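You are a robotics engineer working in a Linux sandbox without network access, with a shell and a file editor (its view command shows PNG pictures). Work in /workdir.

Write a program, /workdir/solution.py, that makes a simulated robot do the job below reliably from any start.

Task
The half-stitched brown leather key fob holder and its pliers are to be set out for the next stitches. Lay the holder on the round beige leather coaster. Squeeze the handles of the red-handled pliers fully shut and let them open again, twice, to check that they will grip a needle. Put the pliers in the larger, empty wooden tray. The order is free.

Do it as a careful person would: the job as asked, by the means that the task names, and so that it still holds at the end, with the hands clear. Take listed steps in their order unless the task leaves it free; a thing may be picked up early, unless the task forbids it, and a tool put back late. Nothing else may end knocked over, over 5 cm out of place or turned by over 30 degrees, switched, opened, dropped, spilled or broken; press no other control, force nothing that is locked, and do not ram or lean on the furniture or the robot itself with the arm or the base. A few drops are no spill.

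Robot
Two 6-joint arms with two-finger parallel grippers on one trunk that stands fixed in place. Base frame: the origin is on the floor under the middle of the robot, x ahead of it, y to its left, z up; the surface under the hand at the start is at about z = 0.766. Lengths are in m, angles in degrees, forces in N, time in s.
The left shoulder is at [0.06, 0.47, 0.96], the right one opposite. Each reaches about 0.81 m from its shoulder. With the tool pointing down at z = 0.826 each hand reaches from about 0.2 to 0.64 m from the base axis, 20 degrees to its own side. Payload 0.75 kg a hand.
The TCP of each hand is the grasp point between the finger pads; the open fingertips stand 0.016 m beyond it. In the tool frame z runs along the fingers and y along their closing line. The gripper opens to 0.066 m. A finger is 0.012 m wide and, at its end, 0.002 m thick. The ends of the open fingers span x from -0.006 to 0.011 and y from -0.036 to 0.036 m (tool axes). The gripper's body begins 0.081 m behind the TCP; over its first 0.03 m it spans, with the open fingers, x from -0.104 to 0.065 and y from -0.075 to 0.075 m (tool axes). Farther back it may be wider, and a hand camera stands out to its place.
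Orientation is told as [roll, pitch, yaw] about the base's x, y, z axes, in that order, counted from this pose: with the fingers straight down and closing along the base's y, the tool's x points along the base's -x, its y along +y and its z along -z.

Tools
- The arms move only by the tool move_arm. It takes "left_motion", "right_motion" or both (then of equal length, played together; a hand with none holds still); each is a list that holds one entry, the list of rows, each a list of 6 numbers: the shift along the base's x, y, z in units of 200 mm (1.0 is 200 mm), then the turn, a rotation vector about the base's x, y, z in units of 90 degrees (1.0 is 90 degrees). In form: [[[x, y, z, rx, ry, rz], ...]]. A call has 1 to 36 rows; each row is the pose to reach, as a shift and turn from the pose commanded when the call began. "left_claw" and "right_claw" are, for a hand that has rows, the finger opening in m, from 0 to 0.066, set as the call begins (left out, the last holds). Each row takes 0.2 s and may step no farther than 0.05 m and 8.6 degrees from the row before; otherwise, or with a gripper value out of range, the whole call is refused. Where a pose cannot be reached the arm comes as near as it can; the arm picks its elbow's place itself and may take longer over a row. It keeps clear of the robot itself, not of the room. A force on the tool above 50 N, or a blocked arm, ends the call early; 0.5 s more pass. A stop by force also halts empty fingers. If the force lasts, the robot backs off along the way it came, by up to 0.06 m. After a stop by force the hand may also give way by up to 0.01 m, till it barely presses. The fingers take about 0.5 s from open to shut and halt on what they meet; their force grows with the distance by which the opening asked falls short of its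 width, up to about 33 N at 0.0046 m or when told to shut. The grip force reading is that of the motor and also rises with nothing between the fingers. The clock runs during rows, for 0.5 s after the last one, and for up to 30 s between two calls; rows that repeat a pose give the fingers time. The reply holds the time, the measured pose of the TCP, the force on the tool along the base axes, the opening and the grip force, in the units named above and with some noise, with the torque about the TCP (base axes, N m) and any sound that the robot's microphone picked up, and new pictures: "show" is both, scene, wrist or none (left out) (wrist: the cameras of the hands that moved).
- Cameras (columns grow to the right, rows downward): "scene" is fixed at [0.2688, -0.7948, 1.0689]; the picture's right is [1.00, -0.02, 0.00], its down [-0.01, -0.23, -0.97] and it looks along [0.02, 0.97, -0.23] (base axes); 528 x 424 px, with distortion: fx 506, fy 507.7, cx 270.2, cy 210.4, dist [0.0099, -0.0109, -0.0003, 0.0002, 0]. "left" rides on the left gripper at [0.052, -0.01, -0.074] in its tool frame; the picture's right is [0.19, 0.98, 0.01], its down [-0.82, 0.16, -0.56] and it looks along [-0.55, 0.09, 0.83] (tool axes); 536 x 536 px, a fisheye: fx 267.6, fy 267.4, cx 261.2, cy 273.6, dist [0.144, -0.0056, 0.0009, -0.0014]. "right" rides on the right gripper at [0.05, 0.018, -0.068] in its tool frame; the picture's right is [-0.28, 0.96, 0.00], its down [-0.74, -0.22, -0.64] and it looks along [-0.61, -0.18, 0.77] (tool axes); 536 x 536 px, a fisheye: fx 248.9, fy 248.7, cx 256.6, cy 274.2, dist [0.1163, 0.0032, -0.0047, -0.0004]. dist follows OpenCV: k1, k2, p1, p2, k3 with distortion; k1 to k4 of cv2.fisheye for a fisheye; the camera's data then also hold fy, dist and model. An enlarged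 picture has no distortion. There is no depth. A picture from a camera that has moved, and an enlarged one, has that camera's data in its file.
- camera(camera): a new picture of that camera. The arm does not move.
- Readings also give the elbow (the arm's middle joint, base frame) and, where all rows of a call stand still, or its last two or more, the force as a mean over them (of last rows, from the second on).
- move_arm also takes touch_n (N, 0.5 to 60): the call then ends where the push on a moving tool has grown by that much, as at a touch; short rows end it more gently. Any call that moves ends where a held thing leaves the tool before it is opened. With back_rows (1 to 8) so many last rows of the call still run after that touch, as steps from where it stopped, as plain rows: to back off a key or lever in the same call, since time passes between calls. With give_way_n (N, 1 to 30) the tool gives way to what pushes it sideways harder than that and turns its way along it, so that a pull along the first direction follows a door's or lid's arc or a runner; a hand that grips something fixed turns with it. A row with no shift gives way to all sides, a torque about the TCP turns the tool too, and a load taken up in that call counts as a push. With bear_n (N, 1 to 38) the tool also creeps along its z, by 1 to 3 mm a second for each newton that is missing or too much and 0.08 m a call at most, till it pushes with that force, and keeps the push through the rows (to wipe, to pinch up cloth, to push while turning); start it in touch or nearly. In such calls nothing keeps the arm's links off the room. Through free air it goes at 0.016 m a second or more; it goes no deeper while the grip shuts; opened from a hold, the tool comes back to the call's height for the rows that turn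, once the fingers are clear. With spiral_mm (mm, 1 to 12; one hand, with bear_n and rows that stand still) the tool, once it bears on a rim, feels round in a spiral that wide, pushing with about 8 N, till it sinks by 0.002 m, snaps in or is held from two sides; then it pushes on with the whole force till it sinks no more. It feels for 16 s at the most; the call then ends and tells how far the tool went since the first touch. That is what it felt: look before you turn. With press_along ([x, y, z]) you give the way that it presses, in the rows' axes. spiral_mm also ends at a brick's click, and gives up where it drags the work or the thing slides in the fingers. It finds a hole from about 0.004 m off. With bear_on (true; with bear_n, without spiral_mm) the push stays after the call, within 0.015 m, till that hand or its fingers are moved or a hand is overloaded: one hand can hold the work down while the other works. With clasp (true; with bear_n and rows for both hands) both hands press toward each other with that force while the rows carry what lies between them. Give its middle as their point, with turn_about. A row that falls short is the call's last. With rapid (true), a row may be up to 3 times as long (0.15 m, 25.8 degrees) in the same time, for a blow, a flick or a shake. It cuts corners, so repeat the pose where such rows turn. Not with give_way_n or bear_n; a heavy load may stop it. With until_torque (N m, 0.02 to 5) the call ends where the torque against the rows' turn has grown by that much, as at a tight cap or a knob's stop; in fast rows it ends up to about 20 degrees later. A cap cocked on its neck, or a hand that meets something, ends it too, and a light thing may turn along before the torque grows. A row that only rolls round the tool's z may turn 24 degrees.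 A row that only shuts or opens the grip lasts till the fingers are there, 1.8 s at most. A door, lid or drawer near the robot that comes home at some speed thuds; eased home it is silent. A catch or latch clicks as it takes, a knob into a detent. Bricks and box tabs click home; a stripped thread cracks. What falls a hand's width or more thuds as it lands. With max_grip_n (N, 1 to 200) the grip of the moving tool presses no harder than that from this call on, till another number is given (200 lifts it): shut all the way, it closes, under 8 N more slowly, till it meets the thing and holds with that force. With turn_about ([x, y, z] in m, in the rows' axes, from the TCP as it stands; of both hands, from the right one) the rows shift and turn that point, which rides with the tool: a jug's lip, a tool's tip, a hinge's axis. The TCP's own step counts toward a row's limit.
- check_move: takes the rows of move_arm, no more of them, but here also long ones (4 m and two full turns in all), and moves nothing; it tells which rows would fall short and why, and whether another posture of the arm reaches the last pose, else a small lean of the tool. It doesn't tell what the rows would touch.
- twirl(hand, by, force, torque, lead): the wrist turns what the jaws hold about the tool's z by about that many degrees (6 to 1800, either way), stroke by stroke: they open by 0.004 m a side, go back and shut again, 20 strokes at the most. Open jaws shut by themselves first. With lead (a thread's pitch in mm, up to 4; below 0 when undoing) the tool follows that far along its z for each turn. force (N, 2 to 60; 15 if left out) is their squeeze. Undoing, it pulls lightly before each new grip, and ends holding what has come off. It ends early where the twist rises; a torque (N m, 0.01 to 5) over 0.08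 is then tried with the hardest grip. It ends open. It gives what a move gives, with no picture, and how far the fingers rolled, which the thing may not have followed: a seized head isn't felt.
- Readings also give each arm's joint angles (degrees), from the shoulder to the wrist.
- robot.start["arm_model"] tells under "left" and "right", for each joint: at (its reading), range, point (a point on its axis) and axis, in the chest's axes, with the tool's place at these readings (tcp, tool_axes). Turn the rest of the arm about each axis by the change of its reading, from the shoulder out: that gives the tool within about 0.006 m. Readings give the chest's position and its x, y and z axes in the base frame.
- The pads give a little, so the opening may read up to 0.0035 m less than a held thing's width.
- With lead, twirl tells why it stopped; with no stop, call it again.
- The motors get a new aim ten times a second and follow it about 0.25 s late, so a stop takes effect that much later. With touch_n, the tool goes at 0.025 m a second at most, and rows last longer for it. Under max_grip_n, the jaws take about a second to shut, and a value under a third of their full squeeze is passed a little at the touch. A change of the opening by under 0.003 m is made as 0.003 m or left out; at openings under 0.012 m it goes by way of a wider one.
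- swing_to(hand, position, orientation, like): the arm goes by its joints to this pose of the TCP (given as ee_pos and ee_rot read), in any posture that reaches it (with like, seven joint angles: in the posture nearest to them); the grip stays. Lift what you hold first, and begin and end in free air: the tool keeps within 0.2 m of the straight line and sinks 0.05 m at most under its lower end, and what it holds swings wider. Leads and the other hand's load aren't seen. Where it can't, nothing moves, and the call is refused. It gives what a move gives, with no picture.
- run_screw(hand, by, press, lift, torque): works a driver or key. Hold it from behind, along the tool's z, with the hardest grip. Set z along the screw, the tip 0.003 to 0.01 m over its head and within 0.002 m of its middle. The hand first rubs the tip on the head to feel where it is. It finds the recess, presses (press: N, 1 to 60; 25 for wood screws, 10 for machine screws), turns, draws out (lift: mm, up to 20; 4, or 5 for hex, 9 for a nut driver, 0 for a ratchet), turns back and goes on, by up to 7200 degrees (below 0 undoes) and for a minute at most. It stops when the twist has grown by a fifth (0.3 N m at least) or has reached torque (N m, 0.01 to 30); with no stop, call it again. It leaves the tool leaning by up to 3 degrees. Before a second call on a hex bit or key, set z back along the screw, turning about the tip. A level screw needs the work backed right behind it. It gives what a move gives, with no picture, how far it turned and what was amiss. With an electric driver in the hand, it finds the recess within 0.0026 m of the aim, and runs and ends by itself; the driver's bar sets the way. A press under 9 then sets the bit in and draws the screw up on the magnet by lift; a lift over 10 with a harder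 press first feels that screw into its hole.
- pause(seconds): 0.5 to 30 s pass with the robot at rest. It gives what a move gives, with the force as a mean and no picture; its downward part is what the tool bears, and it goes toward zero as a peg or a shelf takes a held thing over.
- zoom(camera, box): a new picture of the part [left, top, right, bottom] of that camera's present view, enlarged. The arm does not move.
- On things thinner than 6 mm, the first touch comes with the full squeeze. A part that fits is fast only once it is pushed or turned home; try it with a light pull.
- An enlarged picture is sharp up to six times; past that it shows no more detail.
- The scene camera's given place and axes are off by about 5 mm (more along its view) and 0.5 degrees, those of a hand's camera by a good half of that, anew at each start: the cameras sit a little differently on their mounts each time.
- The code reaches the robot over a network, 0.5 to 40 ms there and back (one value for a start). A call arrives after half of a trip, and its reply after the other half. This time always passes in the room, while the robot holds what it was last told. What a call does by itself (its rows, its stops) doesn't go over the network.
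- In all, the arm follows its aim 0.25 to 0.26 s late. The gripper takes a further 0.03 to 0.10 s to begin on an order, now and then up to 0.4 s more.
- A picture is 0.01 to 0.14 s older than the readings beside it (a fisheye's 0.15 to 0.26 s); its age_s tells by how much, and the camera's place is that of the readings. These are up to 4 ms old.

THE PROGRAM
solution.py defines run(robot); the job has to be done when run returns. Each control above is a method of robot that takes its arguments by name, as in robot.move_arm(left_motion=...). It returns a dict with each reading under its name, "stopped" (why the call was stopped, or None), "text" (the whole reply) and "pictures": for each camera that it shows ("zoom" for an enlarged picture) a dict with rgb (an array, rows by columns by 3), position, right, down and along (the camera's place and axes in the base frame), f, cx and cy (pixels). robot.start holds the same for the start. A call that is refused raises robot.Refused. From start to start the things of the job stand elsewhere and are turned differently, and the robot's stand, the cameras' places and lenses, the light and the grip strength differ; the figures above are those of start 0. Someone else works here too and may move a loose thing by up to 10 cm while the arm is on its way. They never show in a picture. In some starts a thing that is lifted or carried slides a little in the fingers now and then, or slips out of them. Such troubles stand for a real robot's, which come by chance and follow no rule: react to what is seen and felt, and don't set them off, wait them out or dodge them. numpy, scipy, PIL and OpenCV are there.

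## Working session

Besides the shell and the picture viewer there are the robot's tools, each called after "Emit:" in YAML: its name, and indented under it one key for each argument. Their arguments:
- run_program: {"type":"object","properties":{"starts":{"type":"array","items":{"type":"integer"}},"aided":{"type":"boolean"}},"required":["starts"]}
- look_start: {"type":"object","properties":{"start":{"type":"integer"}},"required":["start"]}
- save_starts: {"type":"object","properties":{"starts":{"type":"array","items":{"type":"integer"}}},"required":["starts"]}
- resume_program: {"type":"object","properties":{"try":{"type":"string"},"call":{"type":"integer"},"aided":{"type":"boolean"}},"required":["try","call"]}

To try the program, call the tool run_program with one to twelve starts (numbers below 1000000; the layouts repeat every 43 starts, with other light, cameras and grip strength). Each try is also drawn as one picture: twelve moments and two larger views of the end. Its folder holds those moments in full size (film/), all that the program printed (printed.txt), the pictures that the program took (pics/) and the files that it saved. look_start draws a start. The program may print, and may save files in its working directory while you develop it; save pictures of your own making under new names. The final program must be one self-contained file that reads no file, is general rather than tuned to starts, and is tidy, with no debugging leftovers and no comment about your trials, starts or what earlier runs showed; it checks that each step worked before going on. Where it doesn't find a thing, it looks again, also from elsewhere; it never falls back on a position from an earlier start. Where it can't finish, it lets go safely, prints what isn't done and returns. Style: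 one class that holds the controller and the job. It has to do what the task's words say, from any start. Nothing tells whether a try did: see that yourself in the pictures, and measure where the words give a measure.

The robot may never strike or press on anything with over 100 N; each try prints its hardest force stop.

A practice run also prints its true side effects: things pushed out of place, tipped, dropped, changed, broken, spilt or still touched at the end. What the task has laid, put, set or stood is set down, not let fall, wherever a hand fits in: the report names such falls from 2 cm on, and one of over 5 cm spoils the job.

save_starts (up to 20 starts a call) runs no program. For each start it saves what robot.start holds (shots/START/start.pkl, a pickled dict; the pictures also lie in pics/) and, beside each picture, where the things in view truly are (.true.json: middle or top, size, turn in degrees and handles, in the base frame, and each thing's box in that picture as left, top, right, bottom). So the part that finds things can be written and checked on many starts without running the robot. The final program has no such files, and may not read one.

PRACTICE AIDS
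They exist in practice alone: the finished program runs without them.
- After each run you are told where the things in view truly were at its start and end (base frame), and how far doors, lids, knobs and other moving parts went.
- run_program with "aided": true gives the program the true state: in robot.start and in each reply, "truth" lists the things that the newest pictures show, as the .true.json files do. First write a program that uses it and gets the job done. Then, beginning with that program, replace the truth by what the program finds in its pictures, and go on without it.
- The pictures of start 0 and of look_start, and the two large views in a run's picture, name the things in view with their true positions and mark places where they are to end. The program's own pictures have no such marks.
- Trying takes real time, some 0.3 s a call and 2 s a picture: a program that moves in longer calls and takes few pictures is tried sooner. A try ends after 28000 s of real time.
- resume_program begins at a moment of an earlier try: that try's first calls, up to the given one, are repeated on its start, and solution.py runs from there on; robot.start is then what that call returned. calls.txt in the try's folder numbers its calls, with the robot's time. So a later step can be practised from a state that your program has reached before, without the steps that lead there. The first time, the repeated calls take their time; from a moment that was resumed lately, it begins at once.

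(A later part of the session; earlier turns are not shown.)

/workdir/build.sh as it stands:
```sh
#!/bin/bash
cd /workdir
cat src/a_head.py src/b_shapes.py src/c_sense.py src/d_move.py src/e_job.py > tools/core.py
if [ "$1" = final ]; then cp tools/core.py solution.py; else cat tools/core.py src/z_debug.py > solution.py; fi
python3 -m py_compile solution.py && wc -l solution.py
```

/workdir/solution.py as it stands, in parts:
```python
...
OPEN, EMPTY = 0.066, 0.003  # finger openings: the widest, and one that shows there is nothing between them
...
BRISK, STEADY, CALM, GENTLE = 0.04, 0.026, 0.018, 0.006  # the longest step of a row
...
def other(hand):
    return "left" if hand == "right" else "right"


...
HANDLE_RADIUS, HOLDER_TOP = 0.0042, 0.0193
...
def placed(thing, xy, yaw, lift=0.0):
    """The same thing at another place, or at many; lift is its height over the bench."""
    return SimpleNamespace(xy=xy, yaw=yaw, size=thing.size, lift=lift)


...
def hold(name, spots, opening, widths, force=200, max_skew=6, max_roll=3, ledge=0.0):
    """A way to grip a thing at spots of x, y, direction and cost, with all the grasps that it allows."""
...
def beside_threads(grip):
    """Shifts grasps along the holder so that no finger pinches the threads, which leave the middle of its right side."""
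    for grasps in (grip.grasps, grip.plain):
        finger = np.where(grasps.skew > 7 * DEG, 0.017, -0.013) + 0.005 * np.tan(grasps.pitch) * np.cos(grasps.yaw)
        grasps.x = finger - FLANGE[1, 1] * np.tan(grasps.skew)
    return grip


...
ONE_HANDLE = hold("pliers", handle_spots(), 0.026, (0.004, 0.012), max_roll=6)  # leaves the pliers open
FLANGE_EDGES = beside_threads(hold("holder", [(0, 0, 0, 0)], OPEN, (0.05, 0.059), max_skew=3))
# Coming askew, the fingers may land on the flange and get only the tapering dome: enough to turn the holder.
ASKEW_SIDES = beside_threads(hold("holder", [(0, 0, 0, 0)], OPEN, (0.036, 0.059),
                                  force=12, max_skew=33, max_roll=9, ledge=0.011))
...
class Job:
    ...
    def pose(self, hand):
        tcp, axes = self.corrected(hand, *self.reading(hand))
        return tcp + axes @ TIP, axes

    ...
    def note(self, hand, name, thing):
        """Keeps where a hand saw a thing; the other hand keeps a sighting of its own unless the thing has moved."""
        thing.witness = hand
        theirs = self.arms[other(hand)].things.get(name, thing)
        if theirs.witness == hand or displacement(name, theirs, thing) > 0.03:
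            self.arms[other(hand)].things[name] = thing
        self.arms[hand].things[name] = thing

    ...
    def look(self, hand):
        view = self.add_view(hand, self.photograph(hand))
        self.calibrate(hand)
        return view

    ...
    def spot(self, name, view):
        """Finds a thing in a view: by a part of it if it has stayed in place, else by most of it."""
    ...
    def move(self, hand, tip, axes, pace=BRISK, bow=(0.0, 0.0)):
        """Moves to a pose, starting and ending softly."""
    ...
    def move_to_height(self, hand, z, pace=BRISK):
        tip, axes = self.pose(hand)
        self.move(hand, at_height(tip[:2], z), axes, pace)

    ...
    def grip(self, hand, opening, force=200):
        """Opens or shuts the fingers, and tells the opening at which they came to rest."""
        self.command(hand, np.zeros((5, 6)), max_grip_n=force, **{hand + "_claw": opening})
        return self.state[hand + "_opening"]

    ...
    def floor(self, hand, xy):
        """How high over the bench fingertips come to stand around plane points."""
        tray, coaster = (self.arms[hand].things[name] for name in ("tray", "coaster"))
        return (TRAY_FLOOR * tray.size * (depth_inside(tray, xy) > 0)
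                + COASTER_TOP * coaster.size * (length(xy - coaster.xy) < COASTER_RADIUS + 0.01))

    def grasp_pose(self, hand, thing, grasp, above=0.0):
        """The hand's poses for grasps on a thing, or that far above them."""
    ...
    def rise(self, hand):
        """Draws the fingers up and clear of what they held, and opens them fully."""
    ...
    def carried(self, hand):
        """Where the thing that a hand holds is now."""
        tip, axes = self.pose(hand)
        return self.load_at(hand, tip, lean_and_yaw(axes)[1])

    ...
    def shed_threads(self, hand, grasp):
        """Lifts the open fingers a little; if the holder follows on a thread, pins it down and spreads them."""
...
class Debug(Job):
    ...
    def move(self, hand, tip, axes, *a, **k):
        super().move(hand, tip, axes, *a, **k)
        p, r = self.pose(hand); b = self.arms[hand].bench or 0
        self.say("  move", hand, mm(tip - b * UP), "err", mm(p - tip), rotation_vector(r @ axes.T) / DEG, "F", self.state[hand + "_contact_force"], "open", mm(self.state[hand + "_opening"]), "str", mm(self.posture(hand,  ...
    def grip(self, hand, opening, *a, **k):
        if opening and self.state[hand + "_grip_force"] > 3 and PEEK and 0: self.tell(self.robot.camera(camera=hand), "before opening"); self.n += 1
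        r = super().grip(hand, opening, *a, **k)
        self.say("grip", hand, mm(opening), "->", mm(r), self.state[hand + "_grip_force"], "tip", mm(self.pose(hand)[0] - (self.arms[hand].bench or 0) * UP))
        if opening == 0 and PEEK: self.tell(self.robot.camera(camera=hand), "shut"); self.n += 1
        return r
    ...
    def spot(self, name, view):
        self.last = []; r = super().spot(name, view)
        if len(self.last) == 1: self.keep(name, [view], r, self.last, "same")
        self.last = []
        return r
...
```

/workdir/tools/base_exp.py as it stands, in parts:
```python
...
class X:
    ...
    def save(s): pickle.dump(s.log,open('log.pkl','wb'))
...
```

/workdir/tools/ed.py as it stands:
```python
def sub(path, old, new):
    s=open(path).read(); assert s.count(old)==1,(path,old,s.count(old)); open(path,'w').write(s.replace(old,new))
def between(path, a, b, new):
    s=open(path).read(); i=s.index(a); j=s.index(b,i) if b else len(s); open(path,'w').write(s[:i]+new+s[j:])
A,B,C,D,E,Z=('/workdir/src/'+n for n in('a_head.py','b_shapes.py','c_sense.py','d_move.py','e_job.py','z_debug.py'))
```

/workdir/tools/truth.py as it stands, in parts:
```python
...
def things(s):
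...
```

View /workdir/view/a.png

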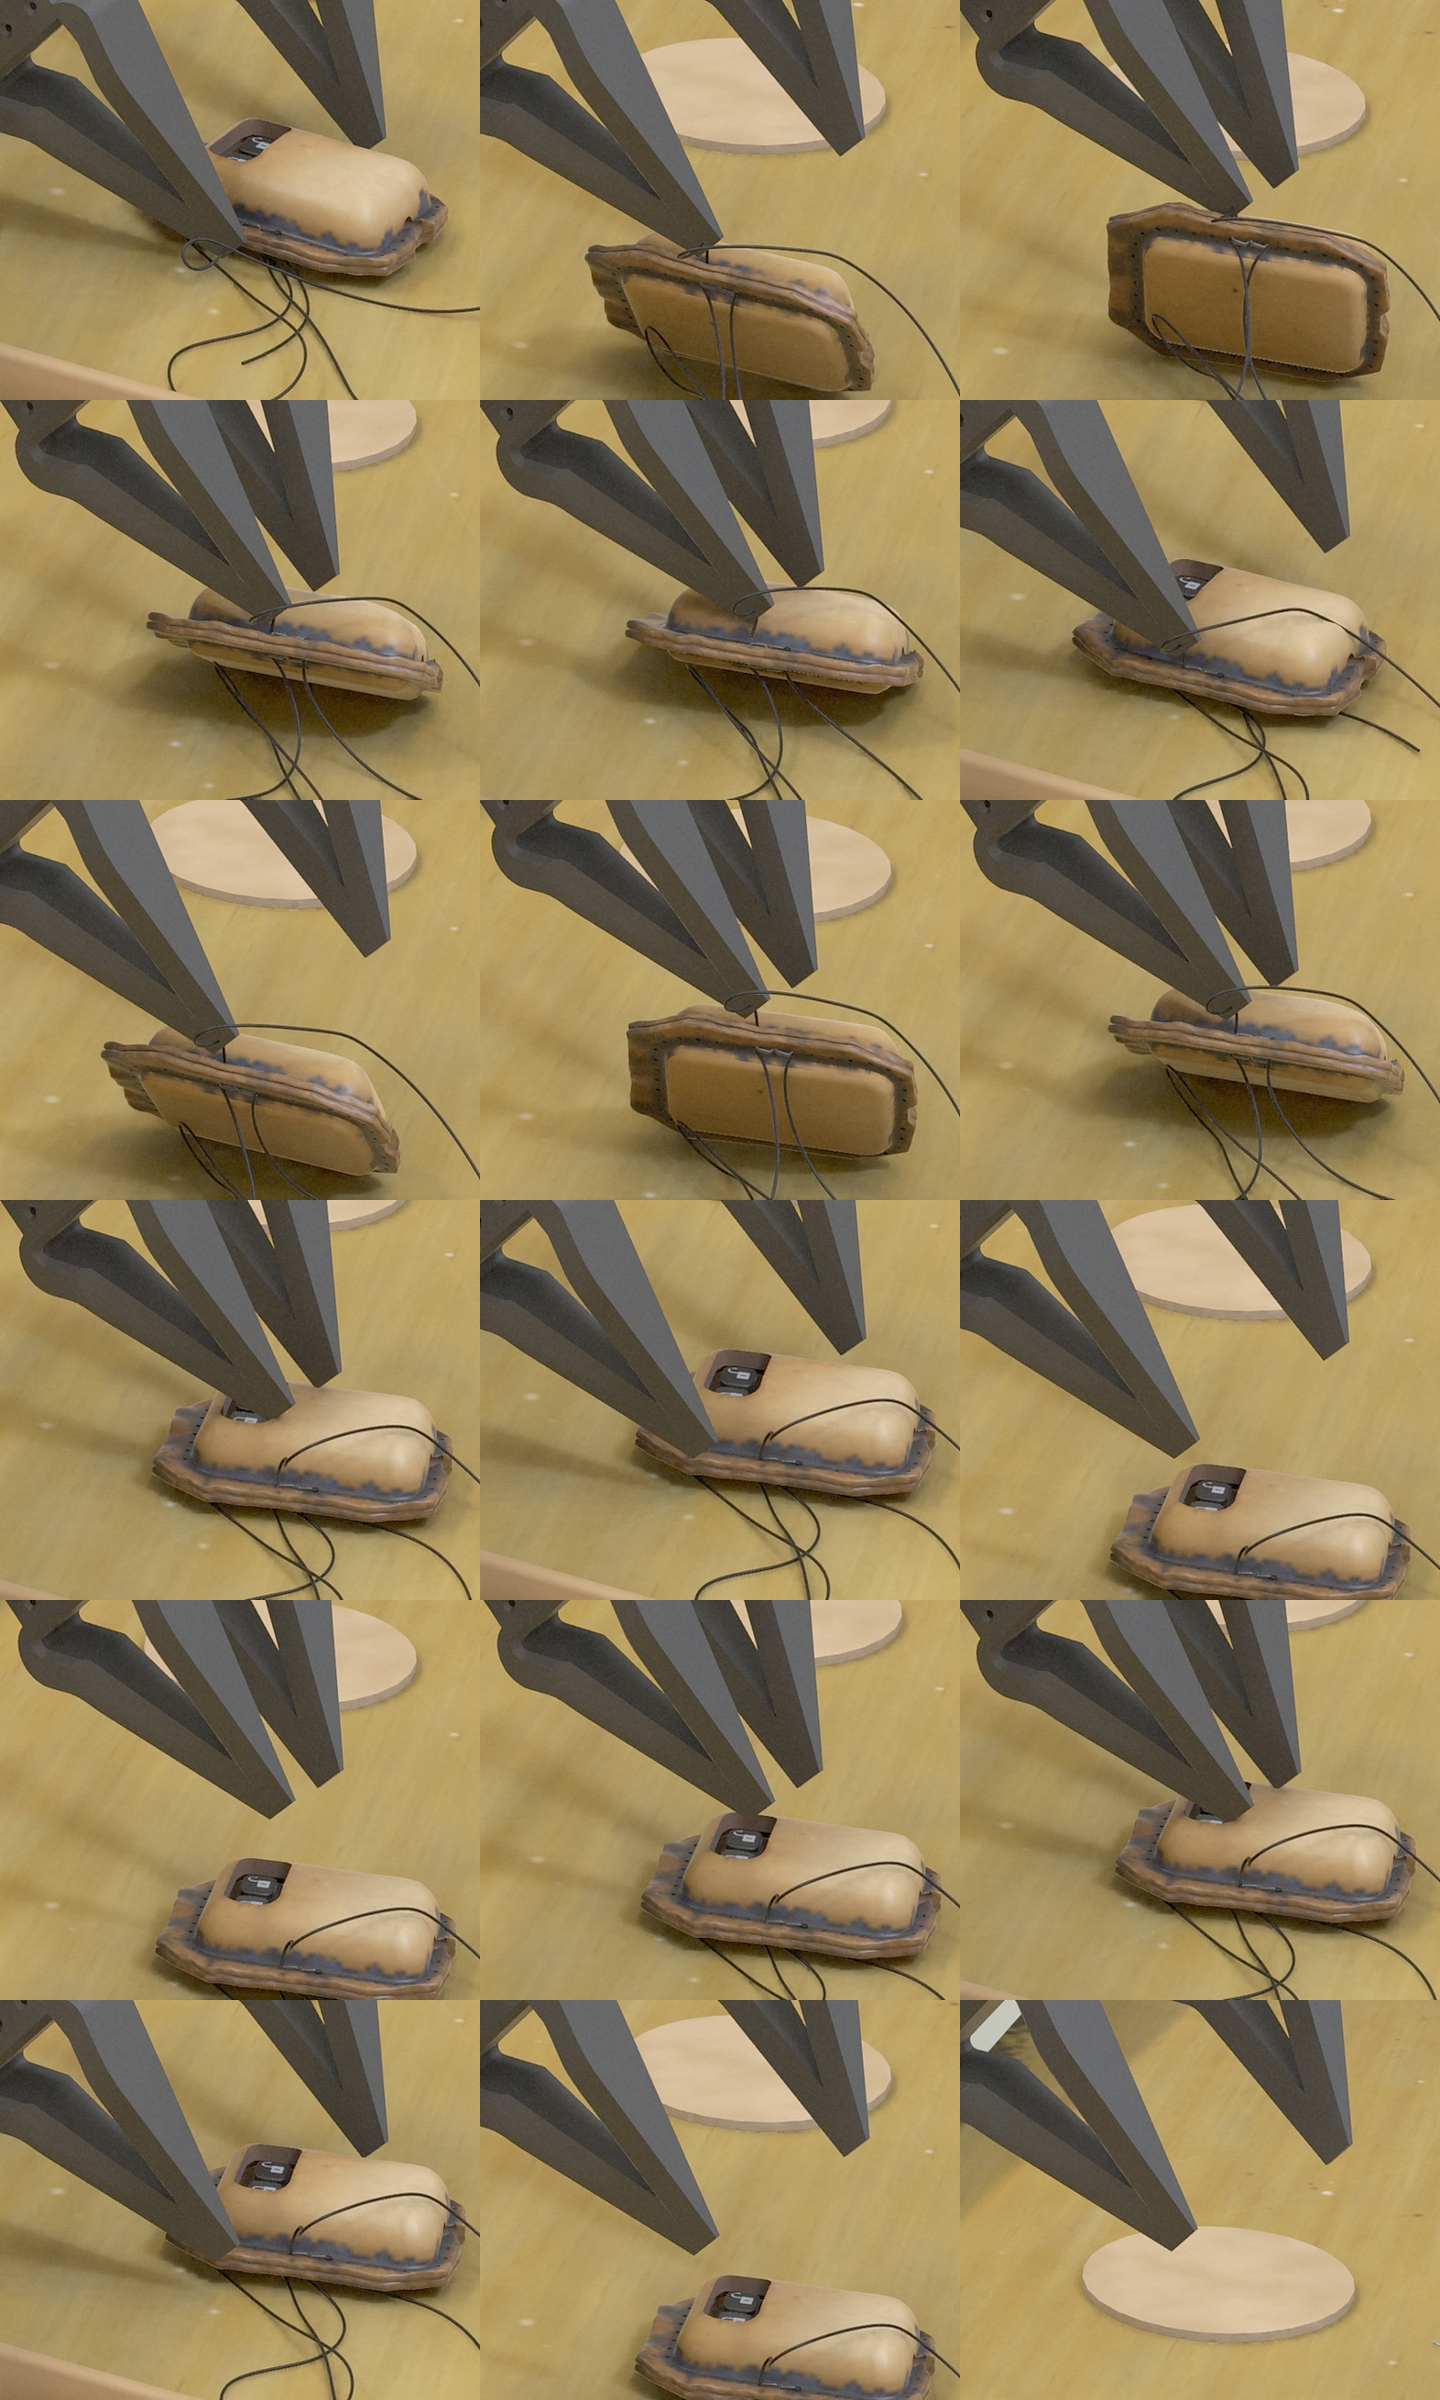

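```bash
cd /workdir && PYTHONPATH=tools python3 - <<'EOF'
from ed import *
between(E,'    def shed_threads(self','    def transfer','''    def shed_threads(self, hand, grasp):
        """Lifts the open fingers a little; if the holder follows on a thread, pins it down and spreads them."""
        for _ in range(3):
            holder, pin = self.arms[hand].things["holder"], grasp.copy()
            self.move_to_height(hand, self.arms[hand].bench + 0.042, 0.012)
            if self.spot("holder", self.look(hand)):
                break
            pin.x, pin.y, pin.height = 0.006, -0.012, HOLDER_TOP * holder.size
            self.move(hand, *self.grasp_pose(hand, holder, pin, 0.013), GENTLE)
            self.grip(hand, 0.022)
            self.move(hand, *self.grasp_pose(hand, holder, pin, -0.01), GENTLE)
            self.grip(hand, OPEN)

    def release(self, hand):
        """Opens the fingers and draws them up, noting for both hands that the load lies below them."""
        load, thing = self.arms[hand].load, self.carried(hand)
        has_threads = load.name == "holder" and self.state[hand + "_opening"] > EMPTY
        del self.arms[other(hand)].things[load.name]
        self.note(hand, load.name, placed(thing, thing.xy, thing.yaw, self.floor(hand, self.pose(hand)[0][:2])))
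        self.arms[hand].load = None
        self.grip(hand, load.grasp.opening)
        if has_threads:
            self.shed_threads(hand, load.grasp)
        self.rise(hand)

''')
EOF
./build.sh && cat src/y_resume.py >> solution.py
```

```text
1305 solution.py
```

Emit:
resume_program:
  try: "010_start16"
  call: 208
  aided: true

```text
start 16: the program ran to its end; ended at 429 s after 40 calls; force stops 0; side effects: thread is still touched; picture: runs/016_start16/film.png
truly, at the start (base frame, m): leather key fob holder middle [0.537, 0.067, 0.758], turned -142.0 degrees; leather coaster blank middle [0.326, 0.22, 0.749], turned 152.0 degrees; pliers handle middle [0.296, 0.023, 0.751], turned to 11.0 degrees (shut 11.0, open 0.0); needle-nose pliers middle [0.31, 0.004, 0.751], turned 16.0 degrees; finished work tray middle [0.351, -0.154, 0.759], turned 175.0 degrees; broken needle point middle [0.416, 0.193, 0.747], turned -36.0 degrees; spare harness needle middle [0.432, 0.196, 0.747], turned -28.0 degrees; thread burner button middle [0.492, -0.192, 0.763], slid to -0.0 (shut 0.0, open 0.002); thread burner middle [0.49, -0.18, 0.755], turned -82.0 degrees; spare harness needle middle [0.432, 0.117, 0.747], turned -95.0 degrees; clamp screw middle [0.478, 0.341, 0.825], turned to 0.0 degrees (shut 0.0, open 720.0); spare harness needle middle [0.47, 0.128, 0.747], turned -121.0 degrees; opened needle packet middle [0.476, 0.269, 0.748], its own corners [[0.438, 0.295, 0.747], [0.454, 0.23, 0.747], [0.513, 0.244, 0.747], [0.498, 0.309, 0.747]], 100% lying open; bone folder middle [0.519, 0.202, 0.75], turned -19.0 degrees; harness needle middle [0.544, -0.046, 0.747], turned 125.0 degrees; car key fob unlock button middle [0.522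, 0.064, 0.762], slid to -0.0 (shut 0.0, open 0.001)
truly, at the end (base frame, m): leather key fob holder middle [0.378, 0.0, 0.826], turned 21.0 degrees; leather coaster blank middle [0.326, 0.22, 0.749], turned 152.0 degrees; pliers handle middle [0.347, -0.14, 0.757], turned to 11.0 degrees (shut 11.0, open 0.0); needle-nose pliers middle [0.355, -0.163, 0.757], turned 0.0 degrees; finished work tray middle [0.353, -0.151, 0.759], turned 175.0 degrees; car key fob lock button middle [0.392, 0.002, 0.834], slid to -0.0 (shut 0.0, open 0.001); car key fob middle [0.375, 0.002, 0.825], turned 22.0 degrees; thread tail middle [0.363, 0.007, 0.821]; car key fob unlock button middle [0.394, 0.003, 0.821], slid to -0.0 (shut 0.0, open 0.001); waxed thread middle [0.405, -0.026, 0.762]; waxed thread middle [0.484, 0.019, 0.783]; spare harness needle middle [0.432, 0.117, 0.747], turned -95.0 degrees; spare harness needle middle [0.47, 0.128, 0.747], turned -121.0 degrees; spare harness needle middle [0.432, 0.196, 0.747], turned -28.0 degrees; clamp jaw middle [0.471, 0.413, 0.827], slid to 0.0 (shut 0.0, open 0.007); bone folder middle [0.519, 0.202, 0.75], turned -19.0 degrees
truly, parts that move: pliers handle turns from 11 (shut) to 0 (open) degrees: 11 at the start, 11 to 11 on the way, 11 at the end; thread burner button slides from 0 (shut) to 2 (open) mm: -0 at the start, -0 to -0 on the way, -0 at the end; clamp screw turns from 0 (shut) to 720 (open) degrees: 0 at the start, 0 to 0 on the way, 0 at the end; car key fob unlock button slides from 0 (shut) to 1 (open) mm: -0 at the start, -0 to -0 on the way, -0 at the end; clamp jaw slides from 0 (shut) to 7 (open) mm: 0 at the start, 0 to 0 on the way, 0 at the end; car key fob lock button slides from 0 (shut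) to 1 (open) mm: -0 at the start, -0 to -0 on the way, -0 at the end
```

```bash
cd /workdir && cat runs/016_start16/printed.txt; cut -c1-200 runs/016_start16/log.txt | sed 's/needle \[[^]]*\] y0.0 t0//'; ./build.sh; OMP_NUM_THREADS=1 python3 tools/offplan.py
```

```text
[1 t393]   TRUE zoom  leathe [384.  39. 758.] y170.0 t1 joint 11.0
[1 t393] grip right 66.0 -> 65.5 0.2 tip [380.6  44.8   5.9]
[2 t395]   TRUE zoom  leathe [381.  33. 769.] y173.0 t38 joint 11.0
[2 t395]   move right [380.6  44.8  42. ] err [ 0.8  2.5 -1. ] [0.6 0.  0. ] F [6.8, 19.8, -7.7] open 65.5 str 579.3
[3 t396]   not confirmed holder xy [391.6  37. ] yaw -26.9 size 0.982 lift 0.0 score 0.19/0.19 seen 1.00
[3 t396] MISS holder right 1 xy [387.7  30.7] yaw -71.8 size 0.950 lift 0.0 score 0.35/0.35 seen 1.00 [0.31, 0.0, 0.0]
[4 t399]   TRUE zoom  leathe [378.  22. 766.] y174.0 t27 joint 11.0
[4 t399]   move right [380.7  32.9  34.8] err [-2.4  1.  -2.3] [-0.1  0.3  0.7] F [8.8, 29.6, -9.7] open 65.5 str 571.8
[5 t401]   TRUE zoom  leathe [384.  40. 766.] y173.0 t28 joint 11.0
[5 t401] grip right 22.0 -> 22.1 0.4 tip [378.6  33.6  32.6]
[6 t403]   TRUE zoom  leathe [385.  39. 763.] y174.0 t19 joint 11.0
[6 t403]   move right [380.7  32.9  11.8] err [ 1.3  2.4 15. ] [ 0.8 -0.8  0. ] F [-8.9, -20.1, 11.2] open 23.5 str 573.2
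[7 t405]   TRUE zoom  leathe [381.  22. 759.] y174.0 t4 joint 11.0
[7 t405] grip right 66.0 -> 65.7 0.0 tip [381.1  33.7  18.1]
[8 t406]   TRUE zoom  leathe [381.  21. 768.] y177.0 t33 joint 11.0
[8 t406]   move right [381.1  33.7  42. ] err [ 2.1 -0.8 -4.6] [-0.3 -0.2 -0.5] F [4.6, 13.0, -9.2] open 65.7 str 573.7
[9 t407]   not confirmed holder xy [382.5  39.4] yaw -4.6 size 0.725 lift 0.0 score 0.00/0.00 seen 1.00
[9 t407] MISS holder right 1 xy [361.5  13.2] yaw 25.3 size 0.969 lift 0.0 score 0.35/0.35 seen 1.00 [0.26, 0.0, 0.0]
[10 t409]   TRUE zoom  leathe [380.  19. 767.] y177.0 t31 joint 11.0
[10 t409]   move right [380.7  32.9  34.8] err [ 0.8 -1.5  1.5] [-0.1  0.1  0.1] F [7.3, 22.7, -8.2] open 65.7 str 571.6
[11 t411]   TRUE zoom  leathe [386.  39. 768.] y176.0 t32 joint 11.0
[11 t411] grip right 22.0 -> 22.3 0.0 tip [381.3  31.4  36.2]
[12 t414]   TRUE zoom  leathe [386.  39. 763.] y176.0 t19 joint 11.0
[12 t414]   move right [380.7  32.9  11.8] err [ 2.3  2.4 14.7] [ 0.6 -0.9  0.6] F [-8.9, -24.1, 16.9] open 24.8 str 572.5
[13 t415]   TRUE zoom  leathe [381.  22. 759.] y172.0 t0 joint 11.0
[13 t415] grip right 66.0 -> 65.7 0.0 tip [379.9  34.2  13.1]
[14 t417]   TRUE zoom  leathe [380.  21. 767.] y172.0 t30 joint 11.0
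[14 t417]   move right [379.9  34.2  42. ] err [ 0.4 -0.3 -6.7] [-0.   0.1 -0.1] F [8.8, 25.7, -9.0] open 65.7 str 571.5
[15 t418]   not confirmed holder xy [385.1  37. ] yaw -4.8 size 0.824 lift 0.0 score 0.00/0.00 seen 1.00
[15 t418] MISS holder right 1 xy [401.6  12. ] yaw 22.5 size 0.924 lift 0.0 score 0.36/0.36 seen 1.00 [0.35, 0.25, 0.0]
[16 t420]   TRUE zoom  leathe [379.  16. 766.] y172.0 t29 joint 11.0
[16 t420]   move right [380.7  32.9  34.8] err [-1.5 -2.3 -0.5] [-0.6  0.3  0. ] F [-6.4, -20.8, 5.7] open 65.7 str 571.9
[17 t422]   TRUE zoom  leathe [385.  37. 766.] y172.0 t28 joint 11.0
[17 t422] grip right 22.0 -> 21.6 0.1 tip [378.9  30.4  33.3]
[18 t424]   TRUE zoom  leathe [388.  39. 763.] y176.0 t19 joint 11.0
[18 t424]   move right [380.7  32.9  11.8] err [ 5.   2.9 14.8] [ 0.5 -1.1  0. ] F [-9.3, -25.3, 14.8] open 23.9 str 575.4
[19 t426]   TRUE zoom  leathe [383.  24. 758.] y172.0 t1 joint 11.0
[19 t426] grip right 66.0 -> 65.9 0.1 tip [383.6  36.1  15.8]
[20 t428]   TRUE zoom  leathe [382.  18. 771.] y175.0 t44 joint 11.0
[20 t428]   move right [383.6  36.1  50. ] err [ 0.  -3.1 -5.6] [-0.9  0.1 -0.5] F [5.7, 16.0, -9.0] open 65.9 str 573.8
[21 t429]   TRUE zoom  leathe [378.  -1. 826.] y23.0 t90 joint 11.0
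[21 t429]   move right [383.6  33.  110. ] err [ 1.6  1.2 -1.7] [-0.1  0.4  0.1] F [-0.6, -1.4, -8.3] open 65.9 str 577.5
1305 solution.py
0 p:r [-40,-16,0,0,0] c0.6 turn-26 cl283 | p:r [-60,0,0,0,0] c0.1 turn0 cl431 | h:l [-2,0,-12,45,-3] c7.5 turn-40 cl168 RELAY 0.04 | h:l [-12,0,0,15,0] c0.1 turn0 cl97 1.6
1 p:l [-40,164,0,35,0] c2.3 turn12 cl336 | p:r [-60,0,0,-15,0] c0.6 turn0 cl606 | h:l [1,0,-18,45,-3] c12.8 turn-40 cl272 RELAY 0.07 | h:l [-11,0,0,20,0] c0.2 turn0 cl123 1.3
2 p:l [-40,-16,0,0,0] c1.8 turn40 cl214 RELAY 0.06 | p:r [-40,16,0,15,0] c1.1 turn-32 cl260 | p:r [-60,0,0,5,0] c0.2 turn0 cl569 | h:l [2,0,-21,40,-6] c18.6 turn-60 cl143 RELAY 0.04 | h:l [-11,0,0,20,0] c0.2 turn0 cl157 3.1
3 p:r [-40,-16,0,5,0] c1.0 turn31 cl140 | p:r [-60,0,0,10,0] c0.3 turn0 cl123 | h:r [-9,0,0,40,0] c0.9 turn20 cl134 0.4
4 p:r [-40,-16,0,-5,0] c0.7 turn-168 cl1000 | p:r [-60,0,0,0,0] c0.1 turn0 cl1000 | h:r [-9,0,0,35,0] c0.6 turn20 cl1000 0.5
5 p:l [-40,16,0,40,0] c2.0 turn-33 cl211 | p:r [-60,180,0,-5,0] c0.3 turn0 cl212 | h:l [-4,0,-9,45,-3] c5.9 turn-40 cl318 RELAY 0.04 | h:l [-11,0,0,20,0] c0.2 turn0 cl372 1.3
6 p:r [-40,-16,0,-10,0] c0.6 turn-164 cl310 | p:r [-60,0,0,0,0] c0.1 turn0 cl527 | h:r [-9,0,0,40,0] c2.1 turn-40 cl248 RELAY 0.08 | h:l [-10,0,0,30,0] c0.4 turn-10 cl121 1.4
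7 p:r [-40,164,0,-15,0] c1.3 turn-4 cl186 | p:r [-60,180,0,-5,0] c0.4 turn0 cl289 | h:r [-11,0,0,25,0] c0.3 turn10 cl133 0.4
8 p:r [-40,16,0,-5,0] c0.8 turn29 cl1000 | p:r [-60,0,0,0,0] c0.1 turn0 cl1000 | h:l [1,0,-18,45,-3] c12.8 turn-60 cl1000 RELAY 0.04 | h:l [-11,0,0,20,0] c0.2 turn0 cl1000 1.4
9 p:r [-40,196,0,30,0] c1.5 turn92 cl128 | p:r [-60,180,0,0,0] c0.4 turn0 cl351 | h:r [-11,0,0,20,0] c0.4 turn60 cl211 0.4
10 p:r [-40,164,0,10,0] c1.1 turn10 cl135 | p:r [-60,180,0,-5,0] c0.4 turn0 cl175 | h:r [-10,0,0,30,0] c0.5 turn0 cl179 0.3
11 p:r [-40,164,0,0,0] c1.4 turn39 cl92 | p:r [-60,180,0,-5,0] c0.6 turn0 cl355 | h:r [-12,0,0,10,0] c0.1 turn10 cl114 0.3
12 p:r [-40,16,0,-5,0] c0.5 turn114 cl161 | p:r [-60,0,0,0,0] c0.1 turn0 cl132 | h:r [-11,0,0,25,0] c0.3 turn10 cl211 0.6
13 p:r [-40,196,0,0,0] c0.9 turn3 cl83 | p:r [-60,180,0,0,0] c0.3 turn0 cl66 | h:r [-9,0,0,35,0] c0.6 turn10 cl176 0.2
14 p:r [-40,16,0,-5,0] c0.8 turn60 cl81 | p:r [-60,0,0,0,0] c0.1 turn0 cl86 | h:l [-2,0,-15,35,-9] c17.3 turn-60 cl134 RELAY 0.04 | h:l [-12,0,0,15,0] c0.1 turn0 cl141 1.6
15 p:r [-40,16,0,35,0] c1.6 turn-66 cl268 | p:r [-60,0,0,10,0] c0.2 turn0 cl577 | h:l [1,0,-18,45,-6] c15.7 turn-60 cl173 RELAY 0.04 | h:l [-11,0,0,20,0] c0.2 turn0 cl189 1.5
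16 p:r [-40,16,0,0,0] c0.6 turn-15 cl250 | p:r [-60,0,0,0,0] c0.1 turn0 cl417 | h:r [-9,0,3,45,0] c2.0 turn30 cl142 0.4
17 p:r [-40,196,0,0,0] c0.9 turn-26 cl182 | p:r [-60,180,0,0,0] c0.3 turn0 cl531 | h:r [-11,0,0,20,0] c0.2 turn10 cl137 0.3
18 p:r [-40,164,0,0,0] c1.1 turn71 cl1000 | p:r [-60,180,0,-5,0] c0.4 turn0 cl1000 | h:r [-11,0,0,25,0] c0.3 turn20 cl1000 0.3
19 p:r [-40,16,0,35,0] c1.6 turn95 cl246 | p:r [-60,0,0,0,0] c0.1 turn0 cl439 | h:l [3,0,-24,40,-6] c22.1 turn-60 cl145 RELAY 0.04 | h:l [-12,0,0,15,0] c0.2 turn0 cl161 1.6
```

```bash
cd /workdir && PYTHONPATH=tools python3 - <<'EOF'
from ed import *
sub(E,'''            self.grip(hand, 0.022)
            self.move(hand, *self.grasp_pose(hand, holder, pin, -0.01), GENTLE)
            self.grip(hand, OPEN)
''','''            self.grip(hand, 0.014)
            self.move(hand, *self.grasp_pose(hand, holder, pin, -0.014), GENTLE)
            for opening in (0.03, 0.046, OPEN):
                self.grip(hand, opening)
''')
EOF
./build.sh && cat src/y_resume.py >> solution.py
```

```text
1306 solution.py
```

Emit:
resume_program:
  try: "010_start16"
  call: 208
  aided: true

```text
start 16: the program ran to its end; ended at 442 s after 52 calls; force stops 0; side effects: none; picture: runs/017_start16/film.png
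truly, at the start (base frame, m): leather key fob holder middle [0.537, 0.067, 0.758], turned -142.0 degrees; leather coaster blank middle [0.326, 0.22, 0.749], turned 152.0 degrees; pliers handle middle [0.296, 0.023, 0.751], turned to 11.0 degrees (shut 11.0, open 0.0); needle-nose pliers middle [0.31, 0.004, 0.751], turned 16.0 degrees; finished work tray middle [0.351, -0.154, 0.759], turned 175.0 degrees; broken needle point middle [0.416, 0.193, 0.747], turned -36.0 degrees; spare harness needle middle [0.432, 0.196, 0.747], turned -28.0 degrees; thread burner button middle [0.492, -0.192, 0.763], slid to -0.0 (shut 0.0, open 0.002); thread burner middle [0.49, -0.18, 0.755], turned -82.0 degrees; spare harness needle middle [0.432, 0.117, 0.747], turned -95.0 degrees; clamp screw middle [0.478, 0.341, 0.825], turned to 0.0 degrees (shut 0.0, open 720.0); spare harness needle middle [0.47, 0.128, 0.747], turned -121.0 degrees; opened needle packet middle [0.476, 0.269, 0.748], its own corners [[0.438, 0.295, 0.747], [0.454, 0.23, 0.747], [0.513, 0.244, 0.747], [0.498, 0.309, 0.747]], 100% lying open; bone folder middle [0.519, 0.202, 0.75], turned -19.0 degrees; harness needle middle [0.544, -0.046, 0.747], turned 125.0 degrees; car key fob unlock button middle [0.522, 0.064, 0.762], slid to -0.0 (shut 0.0, open 0.001)
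truly, at the end (base frame, m): leather key fob holder middle [0.394, 0.033, 0.758], turned -176.0 degrees; leather coaster blank middle [0.326, 0.22, 0.749], turned 152.0 degrees; pliers handle middle [0.347, -0.14, 0.757], turned to 11.0 degrees (shut 11.0, open 0.0); needle-nose pliers middle [0.355, -0.163, 0.757], turned 0.0 degrees; finished work tray middle [0.353, -0.151, 0.759], turned 175.0 degrees; car key fob lock button middle [0.38, 0.026, 0.762], slid to -0.0 (shut 0.0, open 0.001); car key fob unlock button middle [0.379, 0.039, 0.762], slid to -0.0 (shut 0.0, open 0.001); car key fob middle [0.396, 0.034, 0.756], turned -174.0 degrees; thread tail middle [0.405, -0.014, 0.748]; waxed thread middle [0.426, -0.031, 0.748]; spare harness needle middle [0.432, 0.117, 0.747], turned -95.0 degrees; spare harness needle middle [0.47, 0.128, 0.747], turned -121.0 degrees; waxed thread middle [0.53, 0.019, 0.753]; spare harness needle middle [0.432, 0.196, 0.747], turned -28.0 degrees; clamp jaw middle [0.471, 0.413, 0.827], slid to 0.0 (shut 0.0, open 0.007); bone folder middle [0.519, 0.202, 0.75], turned -19.0 degrees
truly, parts that move: pliers handle turns from 11 (shut) to 0 (open) degrees: 11 at the start, 11 to 11 on the way, 11 at the end; thread burner button slides from 0 (shut) to 2 (open) mm: -0 at the start, -0 to -0 on the way, -0 at the end; clamp screw turns from 0 (shut) to 720 (open) degrees: 0 at the start, 0 to 0 on the way, 0 at the end; car key fob unlock button slides from 0 (shut) to 1 (open) mm: -0 at the start, -0 to -0 on the way, -0 at the end; clamp jaw slides from 0 (shut) to 7 (open) mm: 0 at the start, 0 to 0 on the way, 0 at the end; car key fob lock button slides from 0 (shut) to 1 (open) mm: -0 at the start, -0 to -0 on the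 way, -0 at the end
```

```bash
cd /workdir && cat runs/017_start16/printed.txt; cut -c1-200 runs/017_start16/log.txt | sed 's/needle \[[^]]*\] y0.0 t0//'; ./build.sh
```

```text
[1 t393]   TRUE zoom  leathe [384.  39. 758.] y170.0 t1 joint 11.0
[1 t393] grip right 66.0 -> 65.5 0.2 tip [380.6  44.8   5.9]
[2 t395]   TRUE zoom  leathe [382.  33. 769.] y174.0 t37 joint 11.0
[2 t395]   move right [380.6  44.8  42. ] err [ 1.3  2.5 -1.2] [ 0.7 -0.2  0.1] F [8.1, 23.7, -8.4] open 65.5 str 578.9
[3 t396]   not confirmed holder xy [391.9  37.7] yaw -25.3 size 1.016 lift 0.0 score 0.19/0.19 seen 1.00
[3 t396] MISS holder right 1 xy [388.4  31. ] yaw -71.8 size 0.958 lift 0.0 score 0.35/0.35 seen 1.00 [0.35, 0.34, 0.34]
[4 t399]   TRUE zoom  leathe [378.  23. 766.] y173.0 t29 joint 11.0
[4 t399]   move right [380.7  32.9  34.8] err [-2.2  2.1 -0.7] [-0.1  0.3  0.5] F [9.0, 27.9, -9.9] open 65.5 str 573.5
[5 t401]   TRUE zoom  leathe [384.  40. 768.] y173.0 t32 joint 11.0
[5 t401] grip right 14.0 -> 14.5 0.5 tip [378.6  33.3  35.6]
[6 t403]   TRUE zoom  leathe [387.  36. 758.] y178.0 t0 joint 11.0
[6 t403]   move right [380.7  32.9   7.8] err [ 3.5  3.4 15.7] [ 1.6 -0.9  0.3] F [-1.6, -2.4, 9.6] open 14.3 str 572.3
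[7 t405]   TRUE zoom  leathe [387.  37. 758.] y178.0 t1 joint 11.0
[7 t405] grip right 30.0 -> 30.2 0.0 tip [383.8  35.6  21.1]
[8 t407]   TRUE zoom  leathe [388.  36. 758.] y179.0 t1 joint 11.0
[8 t407] grip right 46.0 -> 46.4 0.5 tip [382.5  35.3  14.6]
[9 t409]   TRUE zoom  leathe [388.  36. 758.] y179.0 t1 joint 11.0
[9 t409] grip right 66.0 -> 65.9 0.1 tip [382.3  34.7  13.8]
[10 t410]   TRUE zoom  leathe [388.  36. 758.] y179.0 t1 joint 11.0
[10 t410]   move right [382.3  34.7  42. ] err [ 0.  -2.  -6.2] [-0.6  0.3 -0.3] F [1.9, 5.0, -8.8] open 65.9 str 571.5
[11 t411]   not confirmed holder xy [386.   42.6] yaw -1.8 size 0.661 lift 0.0 score 0.00/0.00 seen 1.00
[11 t411] MISS holder right 1 xy [382.4  40. ] yaw -1.0 size 0.971 lift 0.0 score 0.42/0.42 seen 1.00 [0.34, 0.28, 0.23]
[12 t413]   TRUE zoom  leathe [388.  36. 758.] y179.0 t1 joint 11.0
[12 t413]   move right [380.7  32.9  34.8] err [ 0.7 -2.6  1.7] [-0.2  0.1 -0.2] F [-7.3, -25.7, 5.1] open 65.9 str 571.8
[13 t415]   TRUE zoom  leathe [388.  36. 758.] y179.0 t1 joint 11.0
[13 t415] grip right 14.0 -> 14.5 0.1 tip [381.3  31.1  37. ]
[14 t418]   TRUE zoom  leathe [389.  37. 758.] y179.0 t0 joint 11.0
[14 t418]   move right [380.7  32.9   7.8] err [ 4.1  5.6 15.9] [ 1.  -1.2  0.4] F [-7.0, -20.9, 14.8] open 14.7 str 575.4
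[15 t420]   TRUE zoom  leathe [389.  38. 758.] y179.0 t0 joint 11.0
[15 t420] grip right 30.0 -> 29.6 0.1 tip [384.8  38.7  21.9]
[16 t422]   TRUE zoom  leathe [391.  36. 758.] y-177.0 t0 joint 11.0
[16 t422] grip right 46.0 -> 45.8 0.3 tip [381.7  36.9  12.4]
[17 t423]   TRUE zoom  leathe [390.  35. 758.] y-178.0 t1 joint 11.0
[17 t423] grip right 66.0 -> 65.7 0.0 tip [381.2  35.9   9.4]
[18 t425]   TRUE zoom  leathe [390.  35. 758.] y-178.0 t1 joint 11.0
[18 t425]   move right [381.2  35.9  42. ] err [ 0.4  1.  -2. ] [0.1 0.1 0.1] F [8.9, 24.9, -8.7] open 65.7 str 574.6
[19 t426]   not confirmed holder xy [389.7  45.5] yaw -26.2 size 1.106 lift 0.0 score 0.13/0.13 seen 1.00
[19 t426] MISS holder right 1 xy [385.4  39.1] yaw 2.0 size 0.987 lift 0.0 score 0.43/0.43 seen 1.00 [0.36, 0.36, 0.23]
[20 t428]   TRUE zoom  leathe [390.  35. 758.] y-178.0 t1 joint 11.0
[20 t428]   move right [380.7  32.9  34.8] err [-0.6 -0.9 -2.4] [0.  0.2 0.3] F [6.4, 21.5, -7.4] open 65.7 str 571.3
[21 t430]   TRUE zoom  leathe [390.  35. 758.] y-178.0 t1 joint 11.0
[21 t430] grip right 14.0 -> 14.3 0.1 tip [379.9  31.9  32.3]
[22 t433]   TRUE zoom  leathe [392.  37. 758.] y-179.0 t0 joint 11.0
[22 t433]   move right [380.7  32.9   7.8] err [ 4.3  4.1 15.5] [ 1.4 -1.   0.5] F [-4.4, -11.1, 12.6] open 14.5 str 573.2
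[23 t434]   TRUE zoom  leathe [393.  37. 758.] y-178.0 t1 joint 11.0
[23 t434] grip right 30.0 -> 30.4 0.4 tip [385.   36.9  20.8]
[24 t436]   TRUE zoom  leathe [394.  34. 758.] y-175.0 t1 joint 11.0
[24 t436] grip right 46.0 -> 45.8 0.7 tip [382.4  34.9  12.6]
[25 t438]   TRUE zoom  leathe [394.  33. 758.] y-176.0 t1 joint 11.0
[25 t438] grip right 66.0 -> 65.7 0.1 tip [381.8  34.1   9.2]
[26 t440]   TRUE zoom  leathe [394.  33. 758.] y-176.0 t1 joint 11.0
[26 t440]   move right [381.8  34.1  50. ] err [ 0.9  1.  -3.2] [0.2 0.  0. ] F [9.4, 27.4, -8.9] open 65.7 str 572.2
[27 t442]   TRUE zoom  leathe [394.  33. 758.] y-176.0 t1 joint 11.0
[27 t442]   move right [382.7  35.1 110. ] err [ 1.3 -1.6 -1.6] [-0.7  0.2 -0.1] F [-1.1, -0.4, -7.6] open 65.7 str 575.1
1306 solution.py
```

```bash
cd /workdir && python3 - <<'EOF'
import re,glob,collections
R=collections.defaultdict(list)
for f in sorted(glob.glob('runs/00[89]*/log.txt')+glob.glob('runs/010*/log.txt')):
    pitch=None;z=None
    for l in open(f):
        if 'start16' in f and int(l[1:].split()[0])>208: break
        m=re.search(r'plan (\w+) \w+ \[([^]]*)\]',l)
        if m: pitch=float(m[2].split()[4]) if m[1]=='holder' else None
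        m=re.search(r'move \w+ \[([^]]*)\]',l)
        if m: z=float(m[1].split()[2])
        m=re.search(r'(same|see|MISS) holder \w+ 1 .*score ([\d.]+)/',l)
        if m and pitch is not None and z<125: R[(int(round(z/25)*25) if z>50 else 38,pitch)].append(float(m[2]))
for k in sorted(R): print(k,sorted(R[k]))
EOF
```

```text
(38, 0.0) [0.81, 0.82]
(38, 5.0) [0.8]
(38, 10.0) [0.75]
(38, 15.0) [0.83]
(38, 20.0) [0.66, 0.74, 0.75]
(38, 25.0) [0.61, 0.63, 0.64, 0.78, 0.79]
(38, 30.0) [0.64, 0.66, 0.75, 0.77]
(38, 35.0) [0.73, 0.73]
(38, 40.0) [0.72, 0.73, 0.75, 0.77]
(38, 45.0) [0.57, 0.58, 0.58, 0.59, 0.6, 0.61, 0.69, 0.72, 0.72, 0.73, 0.74, 0.74]
(50, 0.0) [0.77, 0.8]
(50, 5.0) [0.78]
(50, 10.0) [0.74]
(50, 15.0) [0.85]
(50, 20.0) [0.72, 0.75, 0.79]
(50, 25.0) [0.64, 0.66, 0.68, 0.83, 0.84]
(50, 30.0) [0.67, 0.69, 0.79, 0.82]
(75, 35.0) [0.75, 0.79]
(75, 40.0) [0.75, 0.76, 0.78, 0.8]
(75, 45.0) [0.71, 0.72, 0.72, 0.73, 0.75, 0.75, 0.78, 0.78, 0.79, 0.79, 0.8, 0.81]
(100, 0.0) [0.76, 0.78]
(100, 5.0) [0.79]
(100, 10.0) [0.7]
(100, 15.0) [0.83]
(100, 20.0) [0.71, 0.73, 0.75]
(100, 25.0) [0.74, 0.81, 0.81]
(100, 30.0) [0.66, 0.67, 0.69, 0.71, 0.78, 0.8]
(125, 35.0) [0.76, 0.82]
(125, 40.0) [0.75, 0.76, 0.81, 0.82, 0.83, 0.83]
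(125, 45.0) [0.62, 0.8, 0.8, 0.8, 0.81, 0.81, 0.81, 0.82, 0.82, 0.83]
```

```bash
cd /workdir && ls runs/017_start16/pics | grep -v zoom | head; python3 - <<'EOF'
from PIL import Image
import glob,numpy as np
F=sorted(glob.glob('runs/017_start16/pics/*right*.png'))[-3:]
G=sorted(glob.glob('runs/010_start16/pics/*right*.png'))
print(F,len(G))
Image.fromarray(np.hstack([np.array(Image.open(f).convert('RGB'))[100:480,60:480] for f in F[:2]])).resize((1260,570)).save('view/a.png')
EOF
grep "cal right" runs/010_start16/log.txt | sed -n '1p;20,22p;$p' | cut -c1-150
```

```text
245_scene.json
245_scene.png
250_right.json
250_right.png
265_right.json
265_right.png
281_right.json
281_right.png
['runs/017_start16/pics/250_right.png', 'runs/017_start16/pics/265_right.png', 'runs/017_start16/pics/281_right.png'] 84
[29 t51]   cal right 284 [-0.   0.   1.5  0.1  2.6  0.  -0.1 -0.1] 749.6 mount [ 52.9  11.8 -70.4]
[117 t237]   cal right 2490 [ 0.2  0.7  1.3 -0.8  3.   0.2 -0.1 -0.2] 744.1 mount [ 52.9  11.8 -70.4]
[136 t267]   cal right 2712 [ 0.1  0.8  1.4 -0.8  3.   0.2 -0.  -0.2] 744.0 mount [ 52.9  11.8 -70.4]
[139 t275]   cal right 2964 [ 0.2  0.8  1.4 -0.8  3.   0.2 -0.  -0.2] 744.0 mount [ 52.9  11.8 -70.4]
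[404 t811]   cal right 15223 [ 0.3  0.7  1.3 -0.8  3.1  0.2 -0.  -0.4] 743.6 mount [ 52.9  11.8 -70.4]
```

View /workdir/view/a.png

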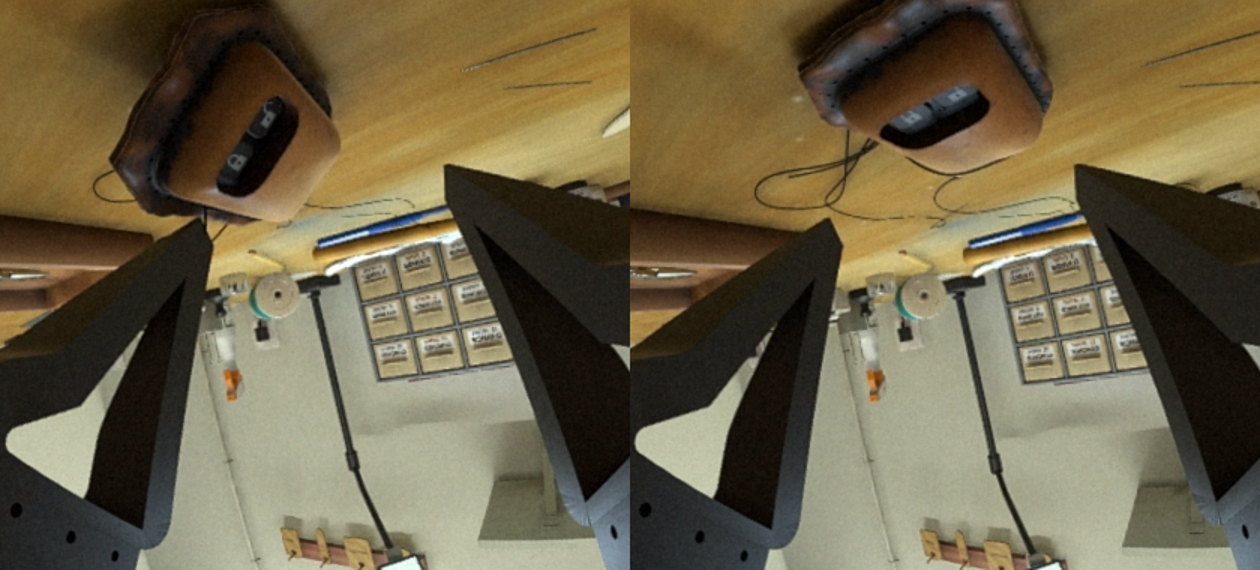

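```bash
cd /workdir && PYTHONPATH=tools python3 - <<'EOF'
from ed import *
between(E,'    def shed_threads(self','    def release','''    def shed_threads(self, hand, grasp):
        """Looks whether the holder follows the open fingers on a thread; if so, presses it down to lever that off."""
        holder, press = self.arms[hand].things["holder"], grasp.copy()
        press.x, press.y, press.height, press.pitch = 0.004, -0.012, HOLDER_TOP * holder.size, grasp.pitch / 2
        self.move_to_height(hand, self.arms[hand].bench + 0.04, 0.012)
        for _ in range(3):
            self.move(hand, *self.grasp_pose(hand, holder, press, 0.022), CALM)
            if self.spot("holder", self.look(hand)):
                break
            for opening, above in ((OPEN, 0.012), (0.014, -0.014)):
                self.grip(hand, opening)
                self.move(hand, *self.grasp_pose(hand, holder, press, above), GENTLE)
            self.grip(hand, OPEN)

''')
sub(B,'''FLANGE_EDGES = beside_threads(hold("holder", [(0, 0, 0, 0)], OPEN, (0.05, 0.059), max_skew=3))''','''FLANGE_EDGES = beside_threads(hold("holder", [(0, 0, 0, 0)], OPEN, (0.05, 0.06), force=12, max_skew=3))''')
sub(B,'''OPEN, (0.036, 0.059),''','''OPEN, (0.036, 0.06),''')
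EOF
./build.sh && cat src/y_resume.py >> solution.py
```

```text
1306 solution.py
```

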